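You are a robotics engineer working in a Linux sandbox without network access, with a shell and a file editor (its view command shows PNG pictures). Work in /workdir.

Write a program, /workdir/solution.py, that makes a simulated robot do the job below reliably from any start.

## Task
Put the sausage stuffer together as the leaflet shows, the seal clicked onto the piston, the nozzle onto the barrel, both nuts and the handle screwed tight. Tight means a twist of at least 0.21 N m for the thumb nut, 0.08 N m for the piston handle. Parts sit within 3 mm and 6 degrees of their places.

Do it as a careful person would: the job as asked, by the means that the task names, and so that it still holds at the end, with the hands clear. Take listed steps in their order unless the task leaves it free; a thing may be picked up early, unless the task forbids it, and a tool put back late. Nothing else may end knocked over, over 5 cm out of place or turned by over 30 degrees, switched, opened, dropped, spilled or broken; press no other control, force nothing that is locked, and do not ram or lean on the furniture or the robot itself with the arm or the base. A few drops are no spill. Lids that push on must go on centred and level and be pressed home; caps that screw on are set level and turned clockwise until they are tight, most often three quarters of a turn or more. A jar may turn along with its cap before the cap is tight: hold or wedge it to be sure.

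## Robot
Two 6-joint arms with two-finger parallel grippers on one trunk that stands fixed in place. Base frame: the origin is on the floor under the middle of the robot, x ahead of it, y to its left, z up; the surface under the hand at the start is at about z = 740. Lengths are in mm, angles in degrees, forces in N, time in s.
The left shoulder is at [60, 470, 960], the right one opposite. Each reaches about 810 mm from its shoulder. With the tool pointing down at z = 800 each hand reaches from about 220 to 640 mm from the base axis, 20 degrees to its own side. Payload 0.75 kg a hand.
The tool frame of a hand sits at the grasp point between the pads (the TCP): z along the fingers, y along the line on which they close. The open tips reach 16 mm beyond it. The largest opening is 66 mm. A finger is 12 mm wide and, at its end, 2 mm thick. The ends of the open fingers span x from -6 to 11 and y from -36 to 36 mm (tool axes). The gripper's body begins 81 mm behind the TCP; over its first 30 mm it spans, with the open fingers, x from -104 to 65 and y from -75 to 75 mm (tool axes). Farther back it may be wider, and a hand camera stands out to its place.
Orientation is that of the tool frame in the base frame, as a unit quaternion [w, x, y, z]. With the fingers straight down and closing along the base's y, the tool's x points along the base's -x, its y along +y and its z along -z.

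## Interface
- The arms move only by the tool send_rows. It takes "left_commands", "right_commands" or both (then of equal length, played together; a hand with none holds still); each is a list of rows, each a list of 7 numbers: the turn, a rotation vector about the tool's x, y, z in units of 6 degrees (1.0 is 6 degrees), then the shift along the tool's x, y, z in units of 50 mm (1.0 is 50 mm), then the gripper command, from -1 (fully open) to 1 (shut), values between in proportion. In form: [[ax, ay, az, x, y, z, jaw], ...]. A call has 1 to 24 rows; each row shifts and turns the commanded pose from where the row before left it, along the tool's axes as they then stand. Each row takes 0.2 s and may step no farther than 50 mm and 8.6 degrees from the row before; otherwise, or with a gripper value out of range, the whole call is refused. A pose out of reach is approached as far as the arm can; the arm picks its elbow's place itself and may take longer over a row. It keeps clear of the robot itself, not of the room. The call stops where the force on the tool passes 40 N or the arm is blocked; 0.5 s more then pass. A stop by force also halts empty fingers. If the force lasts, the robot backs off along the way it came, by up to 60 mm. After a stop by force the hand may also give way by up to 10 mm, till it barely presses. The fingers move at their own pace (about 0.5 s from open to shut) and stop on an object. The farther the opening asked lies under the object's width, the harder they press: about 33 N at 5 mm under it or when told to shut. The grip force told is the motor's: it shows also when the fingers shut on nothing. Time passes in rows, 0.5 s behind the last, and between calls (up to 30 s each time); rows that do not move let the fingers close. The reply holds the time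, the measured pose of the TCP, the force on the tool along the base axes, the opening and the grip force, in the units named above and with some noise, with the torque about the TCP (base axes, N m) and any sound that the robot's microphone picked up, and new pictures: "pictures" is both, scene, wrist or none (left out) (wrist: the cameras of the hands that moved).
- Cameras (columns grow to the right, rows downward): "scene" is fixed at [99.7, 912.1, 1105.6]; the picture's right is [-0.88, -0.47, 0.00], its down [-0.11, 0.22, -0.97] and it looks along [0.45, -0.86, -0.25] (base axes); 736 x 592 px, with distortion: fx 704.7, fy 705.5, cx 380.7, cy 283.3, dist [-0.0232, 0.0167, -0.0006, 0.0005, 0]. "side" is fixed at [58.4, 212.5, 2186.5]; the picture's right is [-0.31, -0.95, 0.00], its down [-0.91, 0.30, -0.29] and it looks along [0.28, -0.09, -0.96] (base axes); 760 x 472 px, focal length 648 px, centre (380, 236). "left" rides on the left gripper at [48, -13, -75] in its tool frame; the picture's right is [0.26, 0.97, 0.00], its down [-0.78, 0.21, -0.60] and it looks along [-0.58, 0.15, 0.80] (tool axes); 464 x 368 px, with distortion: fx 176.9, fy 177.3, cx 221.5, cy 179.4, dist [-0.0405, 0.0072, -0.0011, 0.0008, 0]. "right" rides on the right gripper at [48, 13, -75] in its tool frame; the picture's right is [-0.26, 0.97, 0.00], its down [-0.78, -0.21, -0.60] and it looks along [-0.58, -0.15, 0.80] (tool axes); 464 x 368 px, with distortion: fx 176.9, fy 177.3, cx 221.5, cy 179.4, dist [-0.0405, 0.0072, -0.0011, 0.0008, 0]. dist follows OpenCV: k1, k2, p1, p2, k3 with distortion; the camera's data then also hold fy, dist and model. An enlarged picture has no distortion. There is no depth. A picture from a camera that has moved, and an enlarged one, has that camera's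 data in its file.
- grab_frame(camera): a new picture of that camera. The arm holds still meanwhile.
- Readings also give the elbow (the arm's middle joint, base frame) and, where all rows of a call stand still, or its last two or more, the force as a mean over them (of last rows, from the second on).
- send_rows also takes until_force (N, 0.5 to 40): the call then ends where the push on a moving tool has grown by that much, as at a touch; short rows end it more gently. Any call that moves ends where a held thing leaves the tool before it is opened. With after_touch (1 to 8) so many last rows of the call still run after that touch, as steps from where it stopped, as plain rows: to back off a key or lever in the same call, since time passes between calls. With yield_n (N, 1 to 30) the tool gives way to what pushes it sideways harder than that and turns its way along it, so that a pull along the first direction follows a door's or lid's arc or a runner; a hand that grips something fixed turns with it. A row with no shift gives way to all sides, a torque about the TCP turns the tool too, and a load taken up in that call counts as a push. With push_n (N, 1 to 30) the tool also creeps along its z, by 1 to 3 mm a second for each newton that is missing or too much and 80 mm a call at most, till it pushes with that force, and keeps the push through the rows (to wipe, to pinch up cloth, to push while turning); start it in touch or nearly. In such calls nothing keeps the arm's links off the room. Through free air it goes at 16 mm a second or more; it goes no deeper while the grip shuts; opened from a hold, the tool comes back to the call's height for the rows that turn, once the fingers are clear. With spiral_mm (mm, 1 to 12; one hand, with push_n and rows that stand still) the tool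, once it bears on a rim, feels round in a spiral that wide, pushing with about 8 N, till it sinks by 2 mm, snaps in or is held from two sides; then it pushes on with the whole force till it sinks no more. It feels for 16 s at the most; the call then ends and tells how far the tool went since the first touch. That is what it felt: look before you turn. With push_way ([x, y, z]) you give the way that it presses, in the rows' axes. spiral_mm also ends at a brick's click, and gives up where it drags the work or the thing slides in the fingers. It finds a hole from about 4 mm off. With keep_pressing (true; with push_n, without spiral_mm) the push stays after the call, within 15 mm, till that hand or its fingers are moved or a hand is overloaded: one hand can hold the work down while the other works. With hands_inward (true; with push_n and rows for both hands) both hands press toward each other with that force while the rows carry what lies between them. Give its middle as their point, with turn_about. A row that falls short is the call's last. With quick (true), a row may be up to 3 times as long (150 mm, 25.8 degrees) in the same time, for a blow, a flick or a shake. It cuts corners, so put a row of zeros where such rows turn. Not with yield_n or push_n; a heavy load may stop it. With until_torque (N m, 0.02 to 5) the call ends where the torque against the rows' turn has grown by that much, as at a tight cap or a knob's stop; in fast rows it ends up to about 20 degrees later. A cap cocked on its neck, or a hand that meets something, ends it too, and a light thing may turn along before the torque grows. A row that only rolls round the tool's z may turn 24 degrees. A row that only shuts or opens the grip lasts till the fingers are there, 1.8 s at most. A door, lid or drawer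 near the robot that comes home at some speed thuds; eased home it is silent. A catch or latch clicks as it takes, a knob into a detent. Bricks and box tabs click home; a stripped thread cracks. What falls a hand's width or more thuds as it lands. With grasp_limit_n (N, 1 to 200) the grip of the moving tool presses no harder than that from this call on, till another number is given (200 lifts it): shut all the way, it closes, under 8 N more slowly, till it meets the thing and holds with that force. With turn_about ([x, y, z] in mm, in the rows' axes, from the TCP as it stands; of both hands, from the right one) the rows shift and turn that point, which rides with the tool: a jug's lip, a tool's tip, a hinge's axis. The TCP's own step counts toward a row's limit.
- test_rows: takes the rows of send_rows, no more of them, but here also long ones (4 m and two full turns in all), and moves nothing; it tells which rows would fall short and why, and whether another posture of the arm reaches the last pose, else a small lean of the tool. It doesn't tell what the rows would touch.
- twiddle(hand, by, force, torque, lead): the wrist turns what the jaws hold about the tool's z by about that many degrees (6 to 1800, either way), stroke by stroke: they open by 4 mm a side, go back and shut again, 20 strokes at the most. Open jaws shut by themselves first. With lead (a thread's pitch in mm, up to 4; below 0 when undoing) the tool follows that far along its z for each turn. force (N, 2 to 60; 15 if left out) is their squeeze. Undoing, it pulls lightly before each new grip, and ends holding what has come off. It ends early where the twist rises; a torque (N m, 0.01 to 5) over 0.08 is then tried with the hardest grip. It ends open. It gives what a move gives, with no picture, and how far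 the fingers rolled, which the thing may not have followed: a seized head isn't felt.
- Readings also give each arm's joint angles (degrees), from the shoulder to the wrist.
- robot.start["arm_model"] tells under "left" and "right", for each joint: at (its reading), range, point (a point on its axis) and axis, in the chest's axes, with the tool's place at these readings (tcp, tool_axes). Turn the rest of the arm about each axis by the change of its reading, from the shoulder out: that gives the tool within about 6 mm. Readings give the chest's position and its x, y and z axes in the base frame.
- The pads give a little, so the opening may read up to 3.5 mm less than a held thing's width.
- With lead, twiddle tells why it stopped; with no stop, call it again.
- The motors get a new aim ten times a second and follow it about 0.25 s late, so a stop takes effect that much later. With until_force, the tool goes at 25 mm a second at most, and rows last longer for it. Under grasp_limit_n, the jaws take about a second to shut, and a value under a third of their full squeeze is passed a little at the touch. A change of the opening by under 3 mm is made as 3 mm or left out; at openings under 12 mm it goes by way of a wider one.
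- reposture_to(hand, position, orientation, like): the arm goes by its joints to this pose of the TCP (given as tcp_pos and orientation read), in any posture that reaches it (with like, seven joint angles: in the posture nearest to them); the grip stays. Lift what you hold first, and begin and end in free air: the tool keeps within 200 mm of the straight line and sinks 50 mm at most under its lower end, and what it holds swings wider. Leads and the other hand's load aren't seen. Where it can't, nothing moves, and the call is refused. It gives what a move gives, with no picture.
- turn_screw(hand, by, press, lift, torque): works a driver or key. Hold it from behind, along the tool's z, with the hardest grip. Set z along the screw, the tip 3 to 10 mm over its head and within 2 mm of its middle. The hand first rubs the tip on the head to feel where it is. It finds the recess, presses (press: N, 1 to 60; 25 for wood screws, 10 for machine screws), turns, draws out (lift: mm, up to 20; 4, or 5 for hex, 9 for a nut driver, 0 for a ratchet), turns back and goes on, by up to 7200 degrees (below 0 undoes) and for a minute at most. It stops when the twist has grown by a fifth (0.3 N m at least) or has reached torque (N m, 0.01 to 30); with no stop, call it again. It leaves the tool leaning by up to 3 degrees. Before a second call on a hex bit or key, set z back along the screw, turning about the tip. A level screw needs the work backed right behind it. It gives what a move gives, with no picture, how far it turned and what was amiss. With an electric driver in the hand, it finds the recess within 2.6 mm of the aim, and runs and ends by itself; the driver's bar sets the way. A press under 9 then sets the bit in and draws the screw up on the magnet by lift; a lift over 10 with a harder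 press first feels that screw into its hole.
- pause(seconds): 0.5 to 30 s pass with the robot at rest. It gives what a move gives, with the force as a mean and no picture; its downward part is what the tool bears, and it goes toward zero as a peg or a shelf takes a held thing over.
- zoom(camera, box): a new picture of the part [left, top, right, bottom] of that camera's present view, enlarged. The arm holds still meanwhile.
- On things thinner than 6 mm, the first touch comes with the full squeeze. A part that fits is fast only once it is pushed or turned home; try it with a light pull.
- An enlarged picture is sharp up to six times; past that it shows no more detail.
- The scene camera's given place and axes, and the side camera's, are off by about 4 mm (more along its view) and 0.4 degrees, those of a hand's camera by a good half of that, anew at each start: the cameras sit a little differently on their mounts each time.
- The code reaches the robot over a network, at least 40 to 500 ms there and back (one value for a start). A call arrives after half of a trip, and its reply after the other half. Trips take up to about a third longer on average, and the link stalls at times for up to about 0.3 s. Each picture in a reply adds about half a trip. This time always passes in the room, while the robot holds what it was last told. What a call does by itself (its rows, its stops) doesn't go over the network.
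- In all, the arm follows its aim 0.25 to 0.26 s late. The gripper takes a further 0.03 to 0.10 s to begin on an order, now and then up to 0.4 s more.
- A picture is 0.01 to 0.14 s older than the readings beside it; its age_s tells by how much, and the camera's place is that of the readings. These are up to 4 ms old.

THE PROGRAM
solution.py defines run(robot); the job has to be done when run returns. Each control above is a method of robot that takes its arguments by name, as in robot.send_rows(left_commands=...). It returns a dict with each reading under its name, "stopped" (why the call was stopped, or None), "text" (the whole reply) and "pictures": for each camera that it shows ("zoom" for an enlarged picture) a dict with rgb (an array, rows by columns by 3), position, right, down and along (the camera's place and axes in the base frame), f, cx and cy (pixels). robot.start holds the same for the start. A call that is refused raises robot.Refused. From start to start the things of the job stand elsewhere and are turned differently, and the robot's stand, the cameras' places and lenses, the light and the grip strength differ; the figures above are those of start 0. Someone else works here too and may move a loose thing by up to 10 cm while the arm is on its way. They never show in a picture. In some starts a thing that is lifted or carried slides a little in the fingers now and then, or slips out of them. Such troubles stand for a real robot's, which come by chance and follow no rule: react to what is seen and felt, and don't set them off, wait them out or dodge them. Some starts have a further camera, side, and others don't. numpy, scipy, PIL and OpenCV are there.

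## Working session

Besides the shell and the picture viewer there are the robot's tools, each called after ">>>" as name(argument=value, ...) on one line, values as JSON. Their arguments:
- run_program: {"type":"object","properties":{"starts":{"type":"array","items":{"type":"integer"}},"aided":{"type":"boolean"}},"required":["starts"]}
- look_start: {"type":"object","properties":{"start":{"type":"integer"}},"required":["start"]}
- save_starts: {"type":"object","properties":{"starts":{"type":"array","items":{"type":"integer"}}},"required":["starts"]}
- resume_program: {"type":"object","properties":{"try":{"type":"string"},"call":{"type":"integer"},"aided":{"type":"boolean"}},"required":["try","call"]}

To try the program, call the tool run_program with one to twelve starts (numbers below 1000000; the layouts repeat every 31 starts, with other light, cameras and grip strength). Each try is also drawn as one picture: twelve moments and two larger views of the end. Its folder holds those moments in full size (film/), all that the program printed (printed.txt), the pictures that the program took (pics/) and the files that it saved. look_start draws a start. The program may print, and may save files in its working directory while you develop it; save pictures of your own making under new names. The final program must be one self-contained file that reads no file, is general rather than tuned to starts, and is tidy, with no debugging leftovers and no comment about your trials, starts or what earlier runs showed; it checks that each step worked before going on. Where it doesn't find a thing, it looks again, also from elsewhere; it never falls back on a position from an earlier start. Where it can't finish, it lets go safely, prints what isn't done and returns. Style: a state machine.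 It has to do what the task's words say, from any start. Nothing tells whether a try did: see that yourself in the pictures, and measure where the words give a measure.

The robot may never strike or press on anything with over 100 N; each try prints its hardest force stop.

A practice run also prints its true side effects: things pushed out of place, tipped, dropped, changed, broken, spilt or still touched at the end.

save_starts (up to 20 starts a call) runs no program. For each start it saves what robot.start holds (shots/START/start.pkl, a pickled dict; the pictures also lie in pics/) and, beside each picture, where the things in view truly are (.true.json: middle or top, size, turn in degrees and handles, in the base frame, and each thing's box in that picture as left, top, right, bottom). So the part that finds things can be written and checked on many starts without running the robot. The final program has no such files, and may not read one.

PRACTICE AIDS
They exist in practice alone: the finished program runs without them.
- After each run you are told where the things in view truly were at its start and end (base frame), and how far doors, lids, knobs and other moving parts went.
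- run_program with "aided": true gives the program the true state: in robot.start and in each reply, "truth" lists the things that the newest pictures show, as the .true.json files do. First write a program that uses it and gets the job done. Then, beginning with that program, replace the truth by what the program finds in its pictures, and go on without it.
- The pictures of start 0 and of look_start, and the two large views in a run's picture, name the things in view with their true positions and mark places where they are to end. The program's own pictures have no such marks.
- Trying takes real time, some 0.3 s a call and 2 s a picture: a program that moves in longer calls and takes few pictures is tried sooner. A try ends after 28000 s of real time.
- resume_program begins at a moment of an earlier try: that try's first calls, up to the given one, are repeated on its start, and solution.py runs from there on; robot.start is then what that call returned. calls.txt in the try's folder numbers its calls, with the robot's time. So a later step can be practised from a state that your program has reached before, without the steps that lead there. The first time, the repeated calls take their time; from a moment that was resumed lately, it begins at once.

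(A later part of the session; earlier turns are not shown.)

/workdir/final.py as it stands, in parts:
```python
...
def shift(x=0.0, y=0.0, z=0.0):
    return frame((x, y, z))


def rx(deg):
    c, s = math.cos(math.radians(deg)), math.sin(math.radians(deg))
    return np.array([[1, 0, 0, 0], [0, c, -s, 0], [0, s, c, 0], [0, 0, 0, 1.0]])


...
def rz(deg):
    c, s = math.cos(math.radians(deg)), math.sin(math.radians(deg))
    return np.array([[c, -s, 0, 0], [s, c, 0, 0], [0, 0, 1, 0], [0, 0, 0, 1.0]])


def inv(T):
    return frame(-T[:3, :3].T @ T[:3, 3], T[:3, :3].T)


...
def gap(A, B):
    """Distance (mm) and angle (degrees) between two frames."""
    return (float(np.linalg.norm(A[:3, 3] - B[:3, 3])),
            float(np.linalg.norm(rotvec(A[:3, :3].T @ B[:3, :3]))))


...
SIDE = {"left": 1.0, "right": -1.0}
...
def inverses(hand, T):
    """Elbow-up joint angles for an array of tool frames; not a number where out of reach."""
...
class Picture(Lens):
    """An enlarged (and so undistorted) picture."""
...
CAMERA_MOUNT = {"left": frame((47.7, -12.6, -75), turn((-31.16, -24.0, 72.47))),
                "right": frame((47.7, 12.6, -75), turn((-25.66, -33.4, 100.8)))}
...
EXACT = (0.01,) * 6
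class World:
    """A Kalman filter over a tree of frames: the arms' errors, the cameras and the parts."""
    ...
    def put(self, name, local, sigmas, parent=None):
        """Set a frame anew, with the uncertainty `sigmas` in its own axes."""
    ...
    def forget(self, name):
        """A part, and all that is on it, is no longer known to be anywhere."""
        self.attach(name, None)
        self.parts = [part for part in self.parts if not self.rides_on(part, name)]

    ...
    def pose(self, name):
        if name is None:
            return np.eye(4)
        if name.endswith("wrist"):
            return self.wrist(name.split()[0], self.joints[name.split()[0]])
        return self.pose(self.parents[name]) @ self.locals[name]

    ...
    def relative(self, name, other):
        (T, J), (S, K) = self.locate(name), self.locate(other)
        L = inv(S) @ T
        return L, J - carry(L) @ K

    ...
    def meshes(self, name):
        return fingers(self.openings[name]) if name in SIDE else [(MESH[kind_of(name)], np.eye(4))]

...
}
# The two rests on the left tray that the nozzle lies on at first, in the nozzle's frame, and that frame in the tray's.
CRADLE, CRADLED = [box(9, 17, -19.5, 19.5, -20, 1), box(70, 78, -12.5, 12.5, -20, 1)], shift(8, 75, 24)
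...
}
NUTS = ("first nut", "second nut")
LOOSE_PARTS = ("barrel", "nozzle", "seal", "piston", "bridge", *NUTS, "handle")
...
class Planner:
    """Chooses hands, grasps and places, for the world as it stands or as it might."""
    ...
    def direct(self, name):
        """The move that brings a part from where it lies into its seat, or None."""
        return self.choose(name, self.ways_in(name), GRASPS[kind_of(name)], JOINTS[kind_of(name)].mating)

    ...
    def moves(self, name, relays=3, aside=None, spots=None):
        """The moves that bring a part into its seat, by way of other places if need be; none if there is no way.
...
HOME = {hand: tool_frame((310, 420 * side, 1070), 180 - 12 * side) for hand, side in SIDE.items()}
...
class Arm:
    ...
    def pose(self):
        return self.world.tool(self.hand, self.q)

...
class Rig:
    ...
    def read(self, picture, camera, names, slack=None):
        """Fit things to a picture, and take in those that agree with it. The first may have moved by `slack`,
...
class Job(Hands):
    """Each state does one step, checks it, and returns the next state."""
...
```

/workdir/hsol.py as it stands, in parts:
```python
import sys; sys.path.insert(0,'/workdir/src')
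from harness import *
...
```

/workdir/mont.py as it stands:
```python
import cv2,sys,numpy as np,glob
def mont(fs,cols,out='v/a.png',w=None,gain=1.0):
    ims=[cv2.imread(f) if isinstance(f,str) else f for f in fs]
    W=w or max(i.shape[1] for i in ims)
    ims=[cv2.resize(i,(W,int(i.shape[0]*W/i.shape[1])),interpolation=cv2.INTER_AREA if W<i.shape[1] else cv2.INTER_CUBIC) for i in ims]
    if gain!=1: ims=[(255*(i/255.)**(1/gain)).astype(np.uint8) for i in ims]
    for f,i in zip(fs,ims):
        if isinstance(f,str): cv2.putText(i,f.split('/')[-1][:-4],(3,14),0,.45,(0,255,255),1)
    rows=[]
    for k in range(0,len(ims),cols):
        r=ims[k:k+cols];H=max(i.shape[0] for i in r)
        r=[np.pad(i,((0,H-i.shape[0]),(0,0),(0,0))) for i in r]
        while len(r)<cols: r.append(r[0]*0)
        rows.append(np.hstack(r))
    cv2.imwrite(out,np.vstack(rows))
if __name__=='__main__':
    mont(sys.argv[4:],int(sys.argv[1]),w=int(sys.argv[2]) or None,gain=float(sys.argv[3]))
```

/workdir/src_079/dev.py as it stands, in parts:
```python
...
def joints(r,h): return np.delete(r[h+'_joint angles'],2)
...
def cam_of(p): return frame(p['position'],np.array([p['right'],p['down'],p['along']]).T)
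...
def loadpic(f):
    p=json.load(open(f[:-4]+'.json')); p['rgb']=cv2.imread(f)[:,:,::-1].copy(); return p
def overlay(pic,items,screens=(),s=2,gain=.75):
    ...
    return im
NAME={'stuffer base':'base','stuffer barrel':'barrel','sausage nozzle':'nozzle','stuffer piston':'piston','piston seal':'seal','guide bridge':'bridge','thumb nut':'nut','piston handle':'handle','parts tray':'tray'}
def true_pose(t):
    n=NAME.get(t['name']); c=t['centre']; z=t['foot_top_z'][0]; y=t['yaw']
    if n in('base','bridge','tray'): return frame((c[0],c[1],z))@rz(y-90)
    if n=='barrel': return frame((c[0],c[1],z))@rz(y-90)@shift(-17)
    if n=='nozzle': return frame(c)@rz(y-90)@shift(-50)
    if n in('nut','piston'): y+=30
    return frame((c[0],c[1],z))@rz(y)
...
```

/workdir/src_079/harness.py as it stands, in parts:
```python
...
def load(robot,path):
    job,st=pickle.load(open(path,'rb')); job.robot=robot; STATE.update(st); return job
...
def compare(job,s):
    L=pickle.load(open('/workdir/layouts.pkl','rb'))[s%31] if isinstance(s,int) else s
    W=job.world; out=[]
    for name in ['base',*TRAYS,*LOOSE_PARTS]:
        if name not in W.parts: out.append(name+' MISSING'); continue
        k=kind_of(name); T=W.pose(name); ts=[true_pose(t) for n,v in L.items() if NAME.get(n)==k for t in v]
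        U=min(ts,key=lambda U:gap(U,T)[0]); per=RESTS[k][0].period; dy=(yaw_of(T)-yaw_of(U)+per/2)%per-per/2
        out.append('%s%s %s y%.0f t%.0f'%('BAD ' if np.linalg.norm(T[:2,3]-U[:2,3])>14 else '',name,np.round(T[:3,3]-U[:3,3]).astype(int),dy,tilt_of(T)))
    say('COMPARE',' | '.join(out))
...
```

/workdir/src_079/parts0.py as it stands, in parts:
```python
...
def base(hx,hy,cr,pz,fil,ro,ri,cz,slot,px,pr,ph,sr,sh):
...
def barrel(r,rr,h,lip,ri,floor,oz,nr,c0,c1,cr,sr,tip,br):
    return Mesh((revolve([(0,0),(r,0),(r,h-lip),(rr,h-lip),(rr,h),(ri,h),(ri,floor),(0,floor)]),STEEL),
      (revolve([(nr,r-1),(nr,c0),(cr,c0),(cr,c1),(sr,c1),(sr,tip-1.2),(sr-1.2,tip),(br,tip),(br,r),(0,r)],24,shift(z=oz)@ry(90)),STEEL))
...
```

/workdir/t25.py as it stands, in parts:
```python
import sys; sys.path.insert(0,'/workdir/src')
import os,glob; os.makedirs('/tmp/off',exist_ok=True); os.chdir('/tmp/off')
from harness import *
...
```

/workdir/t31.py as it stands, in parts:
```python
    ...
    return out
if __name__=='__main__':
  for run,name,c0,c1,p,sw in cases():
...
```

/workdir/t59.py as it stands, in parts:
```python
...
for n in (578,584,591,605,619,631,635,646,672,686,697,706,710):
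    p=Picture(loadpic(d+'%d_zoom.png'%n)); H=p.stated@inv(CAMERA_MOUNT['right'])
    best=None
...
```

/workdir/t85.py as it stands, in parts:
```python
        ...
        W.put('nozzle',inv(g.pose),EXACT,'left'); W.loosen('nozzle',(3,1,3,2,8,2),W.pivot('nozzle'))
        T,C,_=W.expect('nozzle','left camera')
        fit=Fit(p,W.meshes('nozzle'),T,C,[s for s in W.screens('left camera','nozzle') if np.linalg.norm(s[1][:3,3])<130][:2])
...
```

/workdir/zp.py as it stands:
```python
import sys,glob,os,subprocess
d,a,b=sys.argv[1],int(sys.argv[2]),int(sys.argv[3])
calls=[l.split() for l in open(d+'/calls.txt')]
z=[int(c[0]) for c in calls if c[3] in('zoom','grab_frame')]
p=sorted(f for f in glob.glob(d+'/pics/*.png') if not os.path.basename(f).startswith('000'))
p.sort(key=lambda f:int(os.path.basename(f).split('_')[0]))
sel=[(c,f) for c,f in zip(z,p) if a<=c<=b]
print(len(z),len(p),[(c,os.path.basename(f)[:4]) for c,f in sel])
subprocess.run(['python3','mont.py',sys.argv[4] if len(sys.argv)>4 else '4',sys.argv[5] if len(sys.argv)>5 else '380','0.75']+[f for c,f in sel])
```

```bash
cd /workdir && cat > t80.py <<'EOF'
import sys; sys.path.insert(0,'/workdir/src')
import os; os.makedirs('/tmp/off',exist_ok=True); os.chdir('/tmp/off')
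from harness import *
def build(base,barrel,layout=6019%31):
    W=World()
    for hand in SIDE:
        W.joints[hand]=np.array([40.,20,85,0,70,0]); W.openings[hand]=66
    L=pickle.load(open('/workdir/layouts.pkl','rb'))[layout]
    for n,ts in L.items():
        if n not in NAME: continue
        k=NAME[n]; ts=sorted([t for t in ts if t['centre'][0]<560 or k!='tray'],key=lambda t:-t['centre'][1])
        for i,t in enumerate(ts):
            name=k if k not in('nut','tray') else (('left ','right ') if k=='tray' else ('first ','second '))[i if len(ts)>1 else int(t['centre'][1]<0)]+k
            T=true_pose(t)
            if k=='tray': T[2,3]=740
            W.put(name,T,(3,3,.3,.3,.3,3))
            if k=='base' and base: W.put(name,true_pose({**t,'centre':base[0],'turn':base[1],'yaw':base[1]}),EXACT)
            if k=='barrel' and barrel: W.put(name,true_pose({**t,'centre':barrel[0],'turn':barrel[1],'yaw':barrel[1]}),EXACT)
    return W
if __name__=='__main__':
    L=pickle.load(open('/workdir/layouts.pkl','rb'))[6019%31]; print(L['stuffer barrel'])
    import inspect; print(inspect.getsource(true_pose))
EOF
python3 t80.py; python3 zp.py runs/079_start6019 185 210 4 380
```

```text
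[{'name': 'stuffer barrel', 'centre': [499.0, 391.0, 799.0], 'size': [81.0, 110.0, 114.0], 'yaw': -88.0, 'tilt': 90, 'foot_top_z': [744.0, 854.0], 'box': [306, 198, 350, 249]}]
def true_pose(t):
    n=NAME.get(t['name']); c=t['centre']; z=t['foot_top_z'][0]; y=t['yaw']
    if n in('base','bridge','tray'): return frame((c[0],c[1],z))@rz(y-90)
    if n=='barrel': return frame((c[0],c[1],z))@rz(y-90)@shift(-17)
    if n=='nozzle': return frame(c)@rz(y-90)@shift(-50)
    if n in('nut','piston'): y+=30
    return frame((c[0],c[1],z))@rz(y)

95 95 [(188, '219_'), (189, '220_'), (190, '221_'), (191, '222_'), (192, '223_'), (193, '224_'), (194, '225_'), (195, '226_'), (196, '227_'), (201, '233_'), (202, '234_'), (203, '235_'), (204, '236_'), (205, '237_'), (206, '238_'), (207, '239_'), (208, '240_'), (209, '241_')]
```

View /workdir/v/a.png

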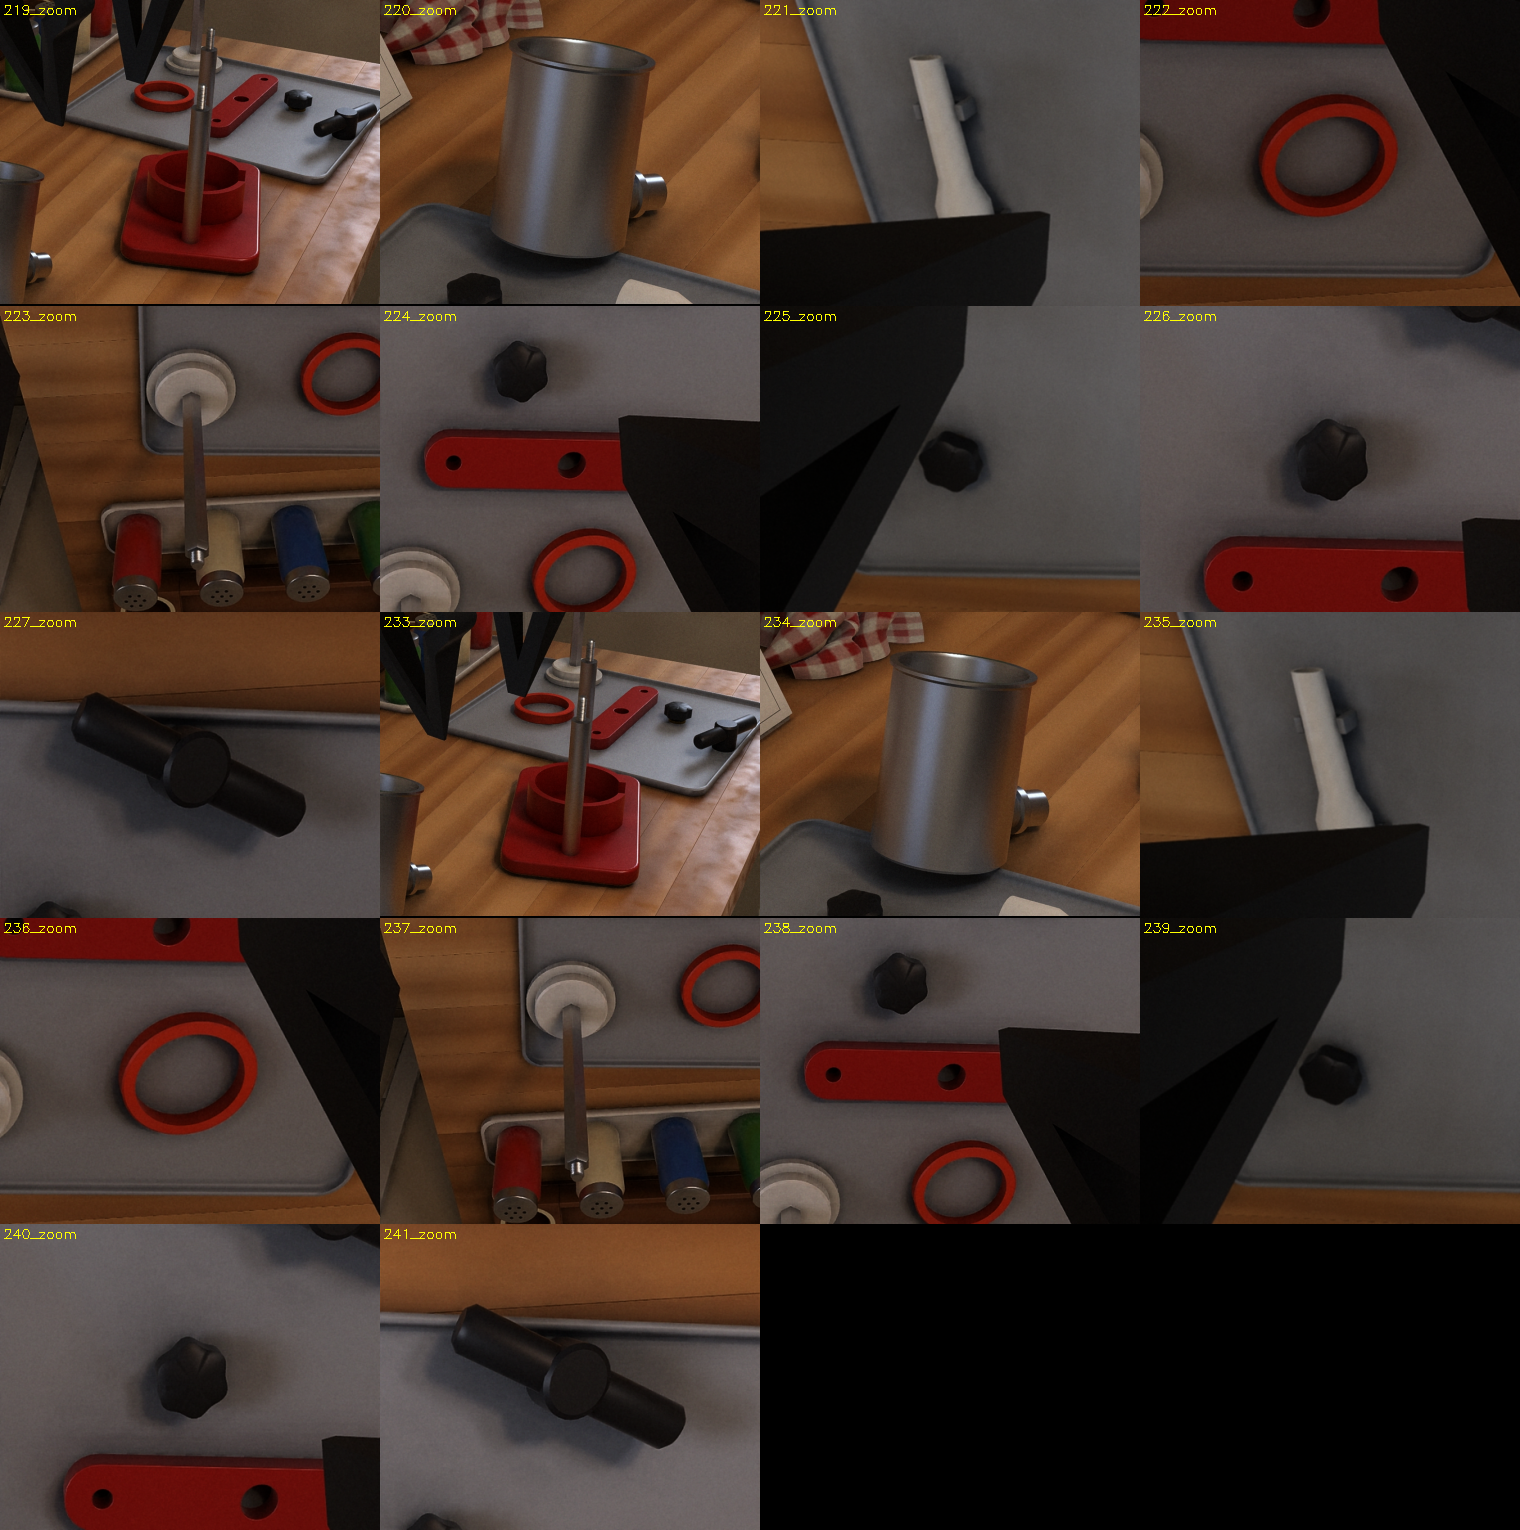

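```bash
cd /workdir && cat > t81.py <<'EOF'
from t80 import *
W=build(([396.,-39,826],-74),([501.,165,799],-23))
W.put('base',shift(396,-39,740)@rz(-74-90),EXACT)
for yaw in (-113,67):
  for tilt in (0,8,-8):
    T=shift(501,165,742)@rx(tilt)@rz(yaw)@shift(-17)
    W.put('barrel',T,EXACT)
    P=Planner(W); t=time.time()
    d=P.direct('barrel'); m=P.moves('barrel')
    print(yaw,tilt,fmt(T),d and (round(d.cost,1),d.hand),[(round(x.cost,1),x.hand) for x in m],round(time.time()-t,1))
EOF
python3 t81.py; sed -n 150,190p runs/079_start6019/calls.txt; python3 zp.py runs/079_start6019 150 186 5 300
```

```text
-113 0 (507.6 180.6 742.0 | yaw -113.0 tilt 0.0) (np.float64(0.6), 'left') [(np.float64(0.6), 'left')] 0.0
-113 8 (507.6 180.5 744.2 | yaw -113.2 tilt 8.0) (np.float64(0.6), 'left') [(np.float64(0.6), 'left')] 0.0
-113 -8 (507.6 180.5 739.8 | yaw -113.2 tilt 8.0) (np.float64(0.6), 'left') [(np.float64(0.6), 'left')] 0.0
67 0 (494.4 149.4 742.0 | yaw 67.0 tilt 0.0) (np.float64(4.1), 'left') [(np.float64(4.1), 'left')] 0.0
67 8 (494.4 149.5 739.8 | yaw 66.8 tilt 8.0) (np.float64(4.0), 'left') [(np.float64(4.0), 'left')] 0.0
67 -8 (494.4 149.5 744.2 | yaw 66.8 tilt 8.0) (np.float64(3.9), 'left') [(np.float64(3.9), 'left')] 0.1
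150 235.1 s zoom
151 236.8 s send_rows
152 237.8 s send_rows
153 238.8 s send_rows
154 239.8 s send_rows
155 239.9 s zoom
156 242.1 s send_rows
157 243.1 s send_rows
158 243.9 s send_rows
159 245.8 s send_rows
160 245.9 s zoom
161 249.1 s send_rows
162 250.3 s send_rows
163 251.3 s send_rows
164 252.6 s send_rows
165 253.4 s send_rows
166 258.1 s send_rows
167 259.3 s send_rows
168 259.4 s zoom
169 264.2 s send_rows
170 264.3 s zoom
171 264.9 s zoom
172 265.9 s zoom
173 268.0 s zoom
174 269.8 s zoom
175 271.6 s zoom
176 271.9 s zoom
177 272.1 s zoom
178 272.4 s zoom
179 272.6 s zoom
180 272.9 s zoom
181 273.1 s zoom
182 273.3 s zoom
183 291.3 s send_rows
184 292.5 s send_rows
185 293.4 s send_rows
186 297.8 s send_rows
187 298.6 s send_rows
188 298.7 s zoom
189 299.2 s zoom
190 299.7 s zoom
95 95 [(150, '177_'), (155, '183_'), (160, '188_'), (168, '197_'), (170, '200_'), (171, '201_'), (172, '202_'), (173, '203_'), (174, '204_'), (175, '205_'), (176, '206_'), (177, '207_'), (178, '208_'), (179, '209_'), (180, '210_'), (181, '211_'), (182, '212_')]
```

View /workdir/v/a.png

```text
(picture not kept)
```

```bash
cd /workdir && cat src/find.py
```

```text
from rig import *

# ----------------------------------------------------------------- finding

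HIGH_SLANTS = ((90, -28), (78, -15), (63, 0), (48, 15))
LEVEL, LEANING = (25, 25, 0.4, 0.3, 0.3, 8), (25, 25, 3, 7, 7, 8)
LIKELY, SURE, CERTAIN = 0.45, 0.55, 0.75
Sighting = namedtuple("Sighting", "sure merit fit rest guess slack")


def region(middle, half):
    """Least and greatest x and y of a piece of the table."""
    return np.array(middle[:2]) - half, np.array(middle[:2]) + half


def lattice(low, high, step):
    counts = np.ceil((high - low) / step).astype(int)
    return low + (np.indices(counts).reshape(2, -1).T + 0.5) * (high - low) / counts


def cover(area, margin):
    """Points just over the table in and round an area."""
    return np.pad(lattice(area[0] - margin, area[1] + margin, 40), ((0, 0), (0, 1)), constant_values=TABLE + 10)


def sweep(world, picture, camera, name, area, rests, sharp=False):
    """Where in an area a part's outline agrees best with a picture, which is blurred less if `sharp`:
    scores, rests and poses, the best first."""
    back, found = inv(world.pose(camera + " camera")), []
    scale = picture.f / np.linalg.norm(apply(back, [*np.mean(area, 0), TABLE]))
    radius = MESH[kind_of(name)].radius
    fineness, least = (3, 0) if sharp else (1, 1)
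    level = int(np.clip(np.log2(radius * scale / (9 * fineness)), least, 3))
    step = 1.4 * 2 ** level / scale
    half = (area[1] - area[0]) / np.ceil((area[1] - area[0]) / 150) / 2
    for cell in lattice(*area, 150):
        places = np.pad(lattice(cell - half, cell + half, step), ((0, 0), (0, 1)))
        places[:, 2] = TABLE if kind_of(name) in ("base", "tray") else floor_height(world, places)
        for rest in rests:
            count = 1 if rest.period == 1 else int(radius / step / (2 * fineness)) + 1
            turns = np.array([rz(angle) for angle in (np.arange(count) + 0.5) * 30 / count - 15])
            for yaw in range(0, rest.period, 30):
                T = back @ shift(*cell, TABLE) @ rz(yaw) @ rest.pose
                outline = Outline(picture, world.meshes(name), T, spacing=max(3, radius * scale / 7), margin=1e4)
                poses = np.tile(turns @ rz(yaw) @ rest.pose, (len(places), 1, 1))
                poses[:, :3, 3] += np.repeat(places, count, 0)
                if len(outline) >= 12:
                    scores = outline.even(T, 2.5 * 2 ** level).scores(T, back @ poses, level)
                    found.append((scores.max(), rest, poses[scores.argmax()]))
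    return sorted(found, key=lambda option: -option[0]), step


def best_guesses(found, most):
    """The leading results of a sweep, at most so many for each rest."""
    guesses = {}
    for score, rest, T in found:
        if score > 0.75 * found[0][0]:
            guesses.setdefault(id(rest), []).append((rest, T))
    return [guess for alike in guesses.values() for guess in alike[:most]]


def is_red(picture, group, T):
    """Whether a picture is red just inside an outline."""
    pixels, normals, _ = Outline(picture, group, T).project(T)
    tones = picture.sample((pixels - 2.5 * normals)[None])[0]
    return np.percentile(tones[:, 0] / tones[:, 1], 70) > 1.35


class Finder(Rig):
    """Looking for things whose place is not known."""

    def unexplained(self, picture, camera, name):
        """A picture without the edges of the other things that are known."""
        world, eye = self.world, camera + " camera"
        rims = [(RIM_MESH, world.relative(tray, eye)[0]) for tray in TRAYS if tray in world.parts and tray != name]
        return picture.without(world.screens(eye, name) + rims)

    def suppose(self, name, rest, T, slack):
        self.world.put(name, T, (0.01, 0.01, 0.01, 0.01, 0.01, 12 if kind_of(name) in ("nut", "piston") else 0.01))
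        self.world.loosen(name, slack, inv(rest.pose))

    def try_pose(self, picture, camera, name, rest, T, step, slack):
        """Fit a part to a picture, about where a sweep has seen it."""
        world, middle = self.world, MESH[kind_of(name)].middle
        self.suppose(name, rest, T, slack)
        expected, covariance, _ = world.expect(name, camera + " camera")
        ray = unit(expected[:3, :3].T @ apply(expected, middle))
        across = (np.eye(3) - np.outer(ray, ray)) @ carry(frame(middle))[:3]
        covariance = np.linalg.inv(np.linalg.inv(covariance) + across.T @ across / (0.6 * step) ** 2)
        screens = world.screens(camera + " camera", name)
        fit = Fit(picture, world.meshes(name), expected, covariance, screens)
        if fit.count:
            outline = Outline(picture, world.meshes(name), fit.pose, screens).even(fit.pose, 6)
            fit.score = float(outline.scores(fit.pose, fit.pose[None], 0)[0])
        return fit

    def bear_out(self, picture, camera, name, rest, T, step, slack):
        """How well a picture shows a part at about a guessed pose."""
        world, kind, eye = self.world, kind_of(name), camera + " camera"
        fit, angle = self.try_pose(picture, camera, name, rest, T, step, slack), 0
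        if fit.score > LIKELY and fit.count > 40 and kind in PLAIN:
            group = [(MESH[kind_of(part)], local) for part, local in world.group(name)]
            angle = facing(picture, group, fit.pose, world.screens(eye, name) * (kind == "barrel"), PLAIN[kind])
            if angle is not None:
                T = T @ rz(angle + untwist(inv(world.relative(name, eye)[0]) @ fit.pose)[5])
                fit = self.try_pose(picture, camera, name, rest, T, step, slack)
        points = apply(fit.pose, PART_POINTS[kind])
        framed = (abs(picture.pixel(points) / picture.size - 0.5) < 0.5).all(1)
        shown = self.visible(camera, apply(world.pose(eye), points), name)
        sure = (angle is not None and fit.score > SURE and fit.count > 40 and fit.surprise < 4.5
                and framed.mean() > 0.8 and (kind == "tray" or (framed & shown).mean() > 0.6))
        if sure and kind in ("bridge", "seal"):
            sure = fit.score > 0.9 or is_red(picture, world.meshes(name), fit.pose)
        if sure and kind == "nut":
            others = [world.relative(nut, eye)[0] for nut in NUTS if nut != name and nut in world.parts]
            sure = not is_inverted(picture, fit.pose) and all(gap(fit.pose, other)[0] > 22 for other in others)
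        return Sighting(sure, (1 if slack is LEVEL else 0.88) * fit.score * fit.count ** 0.35, fit, rest, T, slack)

    def examine(self, camera, name, guesses, step, rests, slacks):
        """Look closely at a place where a part may be, in one of the guessed poses. Returns the sightings."""
        world, kind = self.world, kind_of(name)
        box = self.frame_box(camera, np.concatenate([apply(T, PART_POINTS[kind]) for _, T in guesses]), 10)
        if box is None:
            return []
        picture, (rest, T) = self.zoom(camera, box), guesses[0]
        near = region((T @ inv(rest.pose))[:3, 3], 10 + MESH[kind].radius / 3)
        if len(rests) > 1:
            found = sweep(world, self.unexplained(picture, camera, name), camera, name, near, rests)[0]
            guesses = guesses + best_guesses(found, 2)
        if kind == "tray":
            guesses = guesses + [(rest, frame(step * heading(angle)) @ T) for angle in range(0, 360, 90)]
        guesses = [(*guess, step) for guess in guesses]
        if kind == "nut":
            # In a blurred picture a nut's shadow can pass for the nut.
            found, step = sweep(world, picture, camera, name, near, rests[:1], sharp=True)
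            guesses += [(*guess, 3 * step) for guess in best_guesses(found, 1)]
        sightings = [self.bear_out(picture, camera, name, *guess, slack) for guess in guesses for slack in slacks]
        world.forget(name)
        return [sighting for sighting in sightings if sighting.fit.score > LIKELY]

    def scan(self, camera, names, area, points, any_way_up):
        """Look for parts in an area with a camera from where it is; `points` have to be in the picture.
        Returns where it may have seen those that it isn't sure of."""
        world, eye, box, hunches = self.world, camera + " camera", self.frame_box(camera, points, 12), {}
        if box is None:
            return hunches
        picture = self.zoom(camera, box)
        for name in names:
            mesh, rests = MESH[kind_of(name)], RESTS[kind_of(name)][:None if any_way_up or name == "nozzle" else 1]
            slacks = [LEVEL] * (name != "nozzle" or not any_way_up) + [LEANING] * (name in LOOSE_PARTS)
            found, step = sweep(world, self.unexplained(picture, camera, name), camera, name, area, rests)
            found, sightings = [option for option in found if option[0] > 0.3], []
            rival = 0.9 * found[0][0] if found else 0
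            for _ in range(4 if any_way_up else 2):
                if found and (found[0][0] > rival or not any(s.sure and s.fit.score > CERTAIN for s in sightings)):
                    middles = np.array([apply(T, mesh.middle) for _, _, T in found])
                    here = np.linalg.norm(middles - middles[0], axis=1) < 10 + min(mesh.radius / 3, 20)
                    guesses = best_guesses([option for option, near in zip(found, here) if near], 1)
                    sightings += self.examine(camera, name, guesses, step, rests, slacks)
                    found = [option for option, near in zip(found, here) if not near]
            best = max(sightings, key=lambda sighting: sighting[:2], default=None)
            if best and best.sure:
                self.suppose(name, best.rest, best.guess, best.slack)
                world.accept(eye, name, best.fit)
            elif best:
                hunches[name] = apply(world.pose(eye) @ best.fit.pose, mesh.middle)
        return hunches

    def overview(self, points, weights, earlier, hands=tuple(SIDE)):
        """Bring a free hand's camera high up to a place that is not among the `earlier` ones and from which
        it sees most of the points. Returns that camera, or else the fixed one."""
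        def missed():
            distance = np.linalg.norm(points - self.world.pose(hand + " camera")[:3, 3], axis=1)
            return 1 - np.average(self.visible(hand, points) * np.minimum(1, (380 / distance) ** 0.5), weights=weights)

        options = []
        for hand in [hand for hand in hands if not self.arms[hand].holding]:
            poses = [T for T in viewpoints(hand, points.mean(0), (300, 390, 480), HIGH_SLANTS)
                     if T[2, 3] > TABLE + 235 and all(gap(T, old)[0] > 90 for old in earlier)]
            options += self.rate_views(hand, poses, missed, 40)
        for _, hand, T in sorted(options, key=lambda option: option[0])[:6]:
            try:
                self.park(OTHER[hand])
                self.arms[hand].travel(T)
            except NoWay:
                continue
            earlier.append(T)
            return hand
        return "scene"

    def find(self, names, area, views=3, any_way_up=False):
        """Look for parts in an area from several sides. Returns whether all are known now."""
        earlier, margin = [], min(max(MESH[kind_of(name)].radius for name in names) * 0.7, 150)
        points = cover(area, margin if kind_of(names[0]) in ("base", "tray") else 20)
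        weights = np.ones(len(points))
        for _ in range(views):
            missing = [name for name in names if name not in self.world.parts]
            if missing:
                camera = self.overview(points, weights, earlier)
                hunches = self.scan(camera, missing, area, points, any_way_up)
                weights *= np.where(self.visible(camera, points), 0.3, 1)
                for name, middle in hunches.items():
                    near = ball(middle, MESH[kind_of(name)].radius + 25)
                    self.scan(self.overview(near, None, earlier), [name], region(middle, (30, 30)), near, any_way_up)
        return all(name in self.world.parts for name in names)
```

```bash
cd /workdir && cat src/rig.py; cat runs/079_start6019/pics/200_zoom.json; cat dev.py src/dev.py 2>/dev/null | head -60
```

```text
from arm import *

# ----------------------------------------------------------------- looking

CLOSE_SLANTS = ((12, 35), (30, 15), (55, 0), (75, -15))
# How a part may have moved unseen, a little and at the most: on the table, and between the pads.
NUDGED, SHOVED = (3, 3, 0.2, 0.2, 0.2, 2), (8, 8, 0.3, 0.3, 0.3, 8)
CREPT, SLID = (0.8, 0.2, 0.8, 0.7, 2, 0.7), (5, 0.5, 5, 3, 12, 3)
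# For parts that may have turned about their axis unseen: the score under which that is tried, and the turns.
SPINS = {"piston": (0.72, (15, 30, 45)), "nut": (0.55, (0, 20, 40)), "handle": (0.55, range(15, 180, 15))}
# For parts that look much the same from all sides: the radius within which nothing tells which way they face.
PLAIN = {"base": 0, "barrel": 44}


def lens_pixels(lens, points):
    """Where points before a camera appear in its own picture; not a number outside its view."""
    xy = points[:, :2] / np.maximum(points[:, 2:], 1e-3)
    square = (xy ** 2).sum(1, keepdims=True)
    k1, k2 = lens.get("dist", (0, 0))[:2]
    uv = [lens["cx"], lens["cy"]] + lens["f"] * xy * (1 + k1 * square + k2 * square ** 2)
    inside = (points[:, 2] > 10) & (square[:, 0] < 3.5) & (uv >= 0).all(1) & (uv <= lens["size"]).all(1)
    return np.where(inside[:, None], uv, np.nan)


def ball(middle, radius):
    return middle + radius * unit(np.indices((3, 3, 3)).reshape(3, -1).T - 0.999)


class Rig:
    """The robot with its two arms, its cameras and the world model."""

    def __init__(self, robot):
        self.robot, self.world, self.reply = robot, World(), robot.start
        self.arms = {hand: Arm(self, hand) for hand in SIDE}
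        self.lenses, self.snaps = {}, 0
        for name, data in robot.start["pictures"].items():
            self.lenses[name] = {**data, "rgb": None, "size": np.array(data["rgb"].shape[1::-1])}
            if name not in SIDE:
                self.world.put(name + " camera", camera_frame(data), (4, 4, 8, 0.4, 0.4, 0.4))

    def call(self, control, **arguments):
        self.reply = getattr(self.robot, control)(**arguments)
        for arm in self.arms.values():
            arm.note(self.reply)
        self.snaps += any("heard" in line and "snap" in line for line in self.reply["text"].splitlines())
        return self.reply

    def park(self, hand):
        if not self.arms[hand].is_parked:
            self.go(hand, HOME[hand])

    def go(self, hand, goal, opening=None):
        """Travel to a pose, with the other arm out of the way if need be."""
        try:
            self.arms[hand].travel(goal, opening)
        except NoWay:
            if not self.arms[OTHER[hand]].make_way():
                raise
            self.arms[hand].travel(goal, opening)

    def points(self, name):
        if name in SIDE:
            tips = FINGER_POINTS[FINGER_POINTS[:, 2] > -36] + [0, self.world.openings[name] / 2, 0]
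            return apply(self.world.pose(name), np.r_[tips, tips * [1, -1, 1]])
        return apply(self.world.pose(name), PART_POINTS[kind_of(name)])

    def frame_box(self, camera, points, margin=8.0):
        """The part of a camera's view that shows the points, or None if it shows none."""
        lens = self.lenses[camera]
        uv = lens_pixels(lens, apply(inv(self.world.pose(camera + " camera")), points))
        if np.isnan(uv).all():
            return None
        low, high, size = np.nanmin(uv, 0) - margin, np.nanmax(uv, 0) + margin, lens["size"]
        half = size / 2 * np.clip(((high - low) / size).max(), 1 / 6, 1)
        middle = np.clip((low + high) / 2, half, size - half)
        return [int(round(x)) for x in (*(middle - half), *(middle + half))]

    def zoom(self, camera, box=None):
        box = box or [0, 0, *map(int, self.lenses[camera]["size"])]
        picture = Picture(self.robot.zoom(camera=camera, box=box)["pictures"]["zoom"])
        if camera in SIDE:
            self.arms[camera].note_picture(picture)
        return picture

    def read(self, picture, camera, names, slack=None):
        """Fit things to a picture, and take in those that agree with it. The first may have moved by `slack`,
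        and any that fits poorly may have been turned or nudged."""
        world, eye, seen = self.world, camera + " camera", {}

        def refit(worlds, least):
            better, other = max(((other.fit(picture, eye, name), other) for other in worlds),
                                key=lambda pair: pair[0].score * pair[0].convincing)
            if not better.convincing or better.score < least:
                return fit
            world.P, world.locals = other.P, other.locals
            return better

        for name in names:
            fit, (poor, spins) = world.fit(picture, eye, name), SPINS.get(kind_of(name), (-1, ()))
            if slack and name == names[0]:
                fit = refit([world.loosened(name, slack)], (fit.score + 0.08) * fit.convincing)
            if fit.count and fit.score < poor and (name == "piston" or world.footing(name) in ("base", *NUTS)):
                fit = refit([world.spun(name, angle) for angle in spins], max(fit.score + 0.15, 0.6))
            if fit.count and name == "barrel" and not is_mounted(world, name):
                angle = facing(picture, world.meshes(name), fit.pose, world.screens(eye, name), PLAIN[name])
                if angle is not None and abs(wrap(angle)) > 5:
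                    fit = refit([world.loosened(name, slack or EXACT).spun(name, angle)], fit.score)
            if fit.count and fit.score < 0.65 and world.footing(name):
                fit = refit([world.loosened(world.footing(name), NUDGED)], max(fit.score + 0.15, 0.68))
            if fit.convincing:
                world.accept(eye, name, fit)
                seen[name] = fit
        return seen

    def look(self, camera, names, points=None, slack=None):
        """Take an enlarged picture of things (or of given points on them) and correct the model by it."""
        points = np.concatenate([self.points(name) for name in names]) if points is None else points
        world = self.world.loosened(names[0], slack) if slack else self.world
        T, covariance, _ = world.expect(names[0], camera + " camera")
        middle = apply(inv(world.pose(names[0])), points.mean(0))
        A = carry(frame(middle))[:3]
        blur = math.sqrt(np.trace(A @ covariance @ A.T)) / max(np.linalg.norm(apply(T, middle)), 50)
        box = self.frame_box(camera, points, 6 + (1.2 if slack else 2) * blur * self.lenses[camera]["f"])
        return {} if box is None else self.read(self.zoom(camera, box), camera, names, slack)

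    def visible(self, camera, points, through=None):
        """Which of the points a camera has in view, if it could see `through` one part."""
        X = apply(inv(self.world.pose(camera + " camera")), points)
        shown = ~np.isnan(lens_pixels(self.lenses[camera], X)[:, 0])
        for mesh, T in self.world.screens(camera + " camera", through):
            shown[shown] = ~mesh.hides(inv(T)[:3, 3], apply(inv(T), X[shown]))
        return shown

    def foresee(self, camera, names, points, watch, unseen):
        """The variance of `watch` (rows over the state) that a look would leave, and a cost for what stays unseen."""
        world, lens, P, cost = self.world, self.lenses[camera], self.world.P, 3.0 * len(unseen)
        box = self.frame_box(camera, points)
        if box is not None:
            scale = lens["size"][0] / (box[2] - box[0])
            view = Lens(lens["f"] * scale, (np.array([lens["cx"], lens["cy"]]) - box[:2]) * scale, lens["size"])
            for name in names:
                T, J = world.relative(name, camera + " camera")
                outline = Outline(view, world.meshes(name), T, world.screens(camera + " camera", name), spacing=12)
                if len(outline) >= 10:
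                    G = outline.project(T)[2]
                    H, noise = G.T @ G, world.expect(name, camera + " camera")[2]
                    P = P - P @ J.T @ np.linalg.inv(np.eye(6) + H @ (J @ P @ J.T + noise)) @ H @ J @ P
                    cost -= 3.0 * (name in unseen) * min(len(outline) / 30, 1)
        return cost + np.einsum("ij,jk,ik->", watch, P, watch)

    def rate_views(self, hand, poses, judge, most):
        """Some clear ones among poses of a hand, each with what `judge` says while the model has the hand there."""
        arm, room = self.arms[hand], Room(self.world, hand)
        kept, options = self.world.joints[hand], []
        for T in RANDOM.permutation(poses):
            q = self.world.postures(hand, T)
            if (len(options) < most and np.isfinite(strain(q))
                    and room.clearance(q, arm.opening, arm.load, T=T, enough=20) > 20):
                self.world.joints[hand] = q
                options.append((judge(), hand, T))
        self.world.joints[hand] = kept
        return options

    def measure(self, name, other, pivot, needed, points=None, free=(), slack=None):
        """Look from the most telling sides until two things have been seen and one is known against the other
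        within `needed` (at `pivot`). The hands `free` may move for it. Returns whether both were seen."""
        world, seen, tried = self.world, set(), []
        names = [n for n in (other, name) if n not in SIDE and n is not None]
        points = np.concatenate([self.points(n) for n in names]) if points is None else points
        cameras = [camera for camera in self.lenses if camera != "side"]
        for _ in range(5):
            if seen == set(names) and (world.doubt(name, other, pivot) < needed).all():
                break
            watch = carry(pivot) @ world.relative(name, other)[1] / np.array(needed)[:, None]
            unseen = set(names) - seen
            options = [(self.foresee(camera, names, points, watch, unseen), camera, None) for camera in cameras]
            if not options or min(options)[0] > 1.5:
                for hand in free:
                    for ranges in ((160, 230, 320), (420, 520)):
                        poses = [T for T in viewpoints(hand, points.mean(0), ranges, CLOSE_SLANTS)
                                 if all(gap(T, old)[0] > 50 for old in tried)]
                        views = self.rate_views(
                            hand, poses, lambda: 1.3 * self.foresee(hand, names, points, watch, unseen), 15)
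                        options += views
                        if len(views) > 2:
                            break
            if not options:
                break
            _, camera, T = min(options, key=lambda option: option[0])
            if T is not None:
                tried.append(T)
                try:
                    self.arms[camera].travel(T)
                except NoWay:
                    continue
            cameras = [c for c in cameras if c != camera]
            seen |= set(self.look(camera, names, points, None if names[0] in seen else slack))
        return seen == set(names)
{"position": [506.7, 355.7, 1093.9], "right": [0.9684, 0.2492, 0.0104], "down": [0.2084, -0.8315, 0.5148], "along": [0.1369, -0.4964, -0.8572], "f": 357.7, "cx": 212.2, "cy": 286.0, "age_s": 0.106}import pickle,time
from kin import *
def pose(r,h):
    q=r[h+'_orientation']; return frame(r[h+'_tcp_pos'],Rotation.from_quat([q[1],q[2],q[3],q[0]]).as_matrix())
def joints(r,h): return np.delete(r[h+'_joint angles'],2)
class A0:
    def __init__(s,robot,h):
        s.r=robot;s.h=h;s.cmd=pose(robot.start,h);s.last=robot.start;s.jaw=-1;s.log=[]
        s.band=np.array([.2,.6,.6,.3,.3,.5])
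    @property
    def T(s): return pose(s.last,s.h)
    @property
    def q(s): return inverse(s.h,s.T,joints(s.last,s.h))
    def send(s,Ts,**k):
        for i in range(0,len(Ts),24):
            rows=[]
            for T in Ts[i:i+24]:
                D=inv(s.cmd)@T; rows.append(list(rotvec(D)/6)+list(D[:3,3]/50)+[s.jaw]); s.cmd=T
            s.last=s.r.send_rows(**{s.h+'_commands':rows},**k)
            s.log.append((s.cmd,{a:b for a,b in s.last.items() if a!='pictures'}))
            if s.last['stopped']: print('STOP',s.last['stopped']); break
        return s.last
    def line(s,T,step=40,still=0,**k):
        d,a=gap(s.cmd,T); n=int(max(d/step,a/8))+1
        return s.send([blend(s.cmd,T,(i+1)/n) for i in range(n)]+[T]*still,**k)
    def settle(s,T,n=4,show=False):
        qs=inverse(s.h,T,s.q)
        for i in range(n):
            q=s.q; c=inverse(s.h,s.cmd,q); e=qs-q; lag=c-q
            if show: print('   ',np.round(s.T[:3,3]-T[:3,3],1),np.round(e,2),np.round(lag,2))
            if gap(s.T,T)[0]<.3 and gap(s.T,T)[1]<.3: break
            tol=np.array([.02,.03,.04,.1,.07,.2])
            new=c.copy()
            for j in range(6):
                if abs(e[j])<tol[j]: continue
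                sg=np.sign(e[j])
                new[j]=qs[j]+sg*max(sg*lag[j],.7*s.band[j])
            s.send([forward(s.h,new)]*2)
        if show: print('  =',np.round(s.T[:3,3]-T[:3,3],1),np.round(qs-s.q,2))
def truth(r): 
    d={}
    for t in r.get('truth',[]): d.setdefault(t['name'],[]).append(t)
    return d
def cam_of(p): return frame(p['position'],np.array([p['right'],p['down'],p['along']]).T)
import json
def loadpic(f):
    p=json.load(open(f[:-4]+'.json')); p['rgb']=cv2.imread(f)[:,:,::-1].copy(); return p
def overlay(pic,items,screens=(),s=2,gain=.75):
    from see import Outline
    im=cv2.resize((255*(pic.rgb[:,:,::-1]/255.)**gain).astype(np.uint8),None,fx=s,fy=s,interpolation=cv2.INTER_CUBIC)
    for group,T in items:
        o=Outline(pic,group,T,screens,spacing=5)
        if not len(o.points): continue
        uv,n,J=o.project(T); off,w,_=o.match(T,.7)
        for p,a,b in zip(uv,off,w):
            cv2.circle(im,tuple(int(x) for x in ((p+.5)*s-.5)*16),14,(0,255,0) if abs(a)<1 and b>.3 else (255,128,0),-1,cv2.LINE_AA,4)
    return im
NAME={'stuffer base':'base','stuffer barrel':'barrel','sausage nozzle':'nozzle','stuffer piston':'piston','piston seal':'seal','guide bridge':'bridge','thumb nut':'nut','piston handle':'handle','parts tray':'tray'}
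def true_pose(t):
    n=NAME.get(t['name']); c=t['centre']; z=t['foot_top_z'][0]; y=t['yaw']
```

```bash
cd /workdir && cat > t82.py <<'EOF'
from t80 import *
import find as F
D='/workdir/runs/079_start6019/pics/'
W=build(None,None)
W.put('base',shift(396,-39,740)@rz(-74-90),(1,1,.3,.3,.3,.7))
for n in W.parts:
    if n!='base': W.put(n,W.locals[n],(1,1,.3,.3,.3,1))
W.forget('barrel')
p0=loadpic(D+'200_zoom.png'); C=cam_of(p0)
q=inverses('left',C@inv(CAMERA_MOUNT['left'])); W.joints['left']=q; W.joints['right']=inverses('right',HOME['right'])
print(q, gap(W.pose('left camera'),C))
class Fake:
    start={'pictures':{c:loadpic(D+'000_%s.png'%c) for c in ('scene','left','right')}}
job=Job.__new__(Job); job.world=W
job.lenses={n:{**d,'rgb':None,'size':np.array(d['rgb'].shape[1::-1])} for n,d in Fake.start['pictures'].items()}
from scipy.optimize import least_squares
# rough calibration from hand-picked pixels in picture 200
cv2.imwrite('/workdir/v/a.png',overlay(Picture(p0),[(W.meshes(n),W.relative(n,'left camera')[0]) for n in ('base','left tray','first nut','nozzle')]))
for k,ns in ((200,['left tray','base','nozzle','first nut']),(205,['nozzle']),(209,['first nut']),(208,['bridge','seal']),(200,['left tray','base','nozzle','first nut'])):
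    s=job.read(Picture(loadpic(D+'%d_zoom.png'%k)),'left',ns); print(k,{n:round(f.score,2) for n,f in s.items()})
im=overlay(Picture(p0),[(W.meshes(n),W.relative(n,'left camera')[0]) for n in ('base','left tray','first nut','nozzle')])
cv2.imwrite('/workdir/v/a.png',im)
pickle.dump(job,open('/tmp/off/j82.pkl','wb'))
EOF
python3 t82.py; cat /tmp/off/log.txt | tail -5
```

```text
[ 20.69  27.9   59.08  -4.99  95.78 -70.03] (0.008767669947753451, 0.003036342143940116)
200 {'left tray': 0.67, 'base': 0.7, 'nozzle': 0.88, 'first nut': 0.99}
205 {'nozzle': 0.92}
209 {'first nut': 0.96}
208 {'bridge': 0.73, 'seal': 0.95}
200 {'left tray': 0.67, 'base': 0.71, 'nozzle': 0.75, 'first nut': 0.79}
  pic 1 left f=358: left tray 0.67 n360 s1.0 w29 -5.1 -25.5 -3.3 -3.1 0.3 -0.1; base 0.70 n119 s1.0 w5 0.1 3.1 -9.4 -0.5 0.4 0.3; nozzle 0.88 n70 s1.1 w2 1.3 -1.6 3.8 -0.5 0.1 0.6; first nut 0.99 n38 s0.3 w2 -0.3 0.4 -0.6 0.0 0.0 -0.0
  pic 2 left f=904: nozzle 0.92 n198 s1.5 w9 0.5 -2.0 3.5 -0.2 -0.3 0.2
  pic 3 left f=1052: first nut 0.96 n113 s3.6 w1 1.4 0.2 0.2 -0.1 0.0 0.1
  pic 4 left f=1014: bridge 0.73 n149 s2.4 w4 1.1 2.1 -7.5 -0.7 0.0 0.3; seal 0.95 n221 s1.3 w2 1.4 1.7 -1.9 -0.2 -0.1 0.0
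  pic 5 left f=358: left tray 0.67 n369 s0.5 w1 -0.3 0.1 0.8 0.0 0.0 0.0; base 0.71 n121 s0.4 w0 0.4 0.7 -0.6 0.0 0.0 -0.0; nozzle 0.75 n70 s0.7 w0 -0.0 0.1 0.1 -0.0 -0.0 0.0; first nut 0.79 n38 s0.1 w0 -0.0 -0.0 -0.0 0.0 -0.0 -0.0
```

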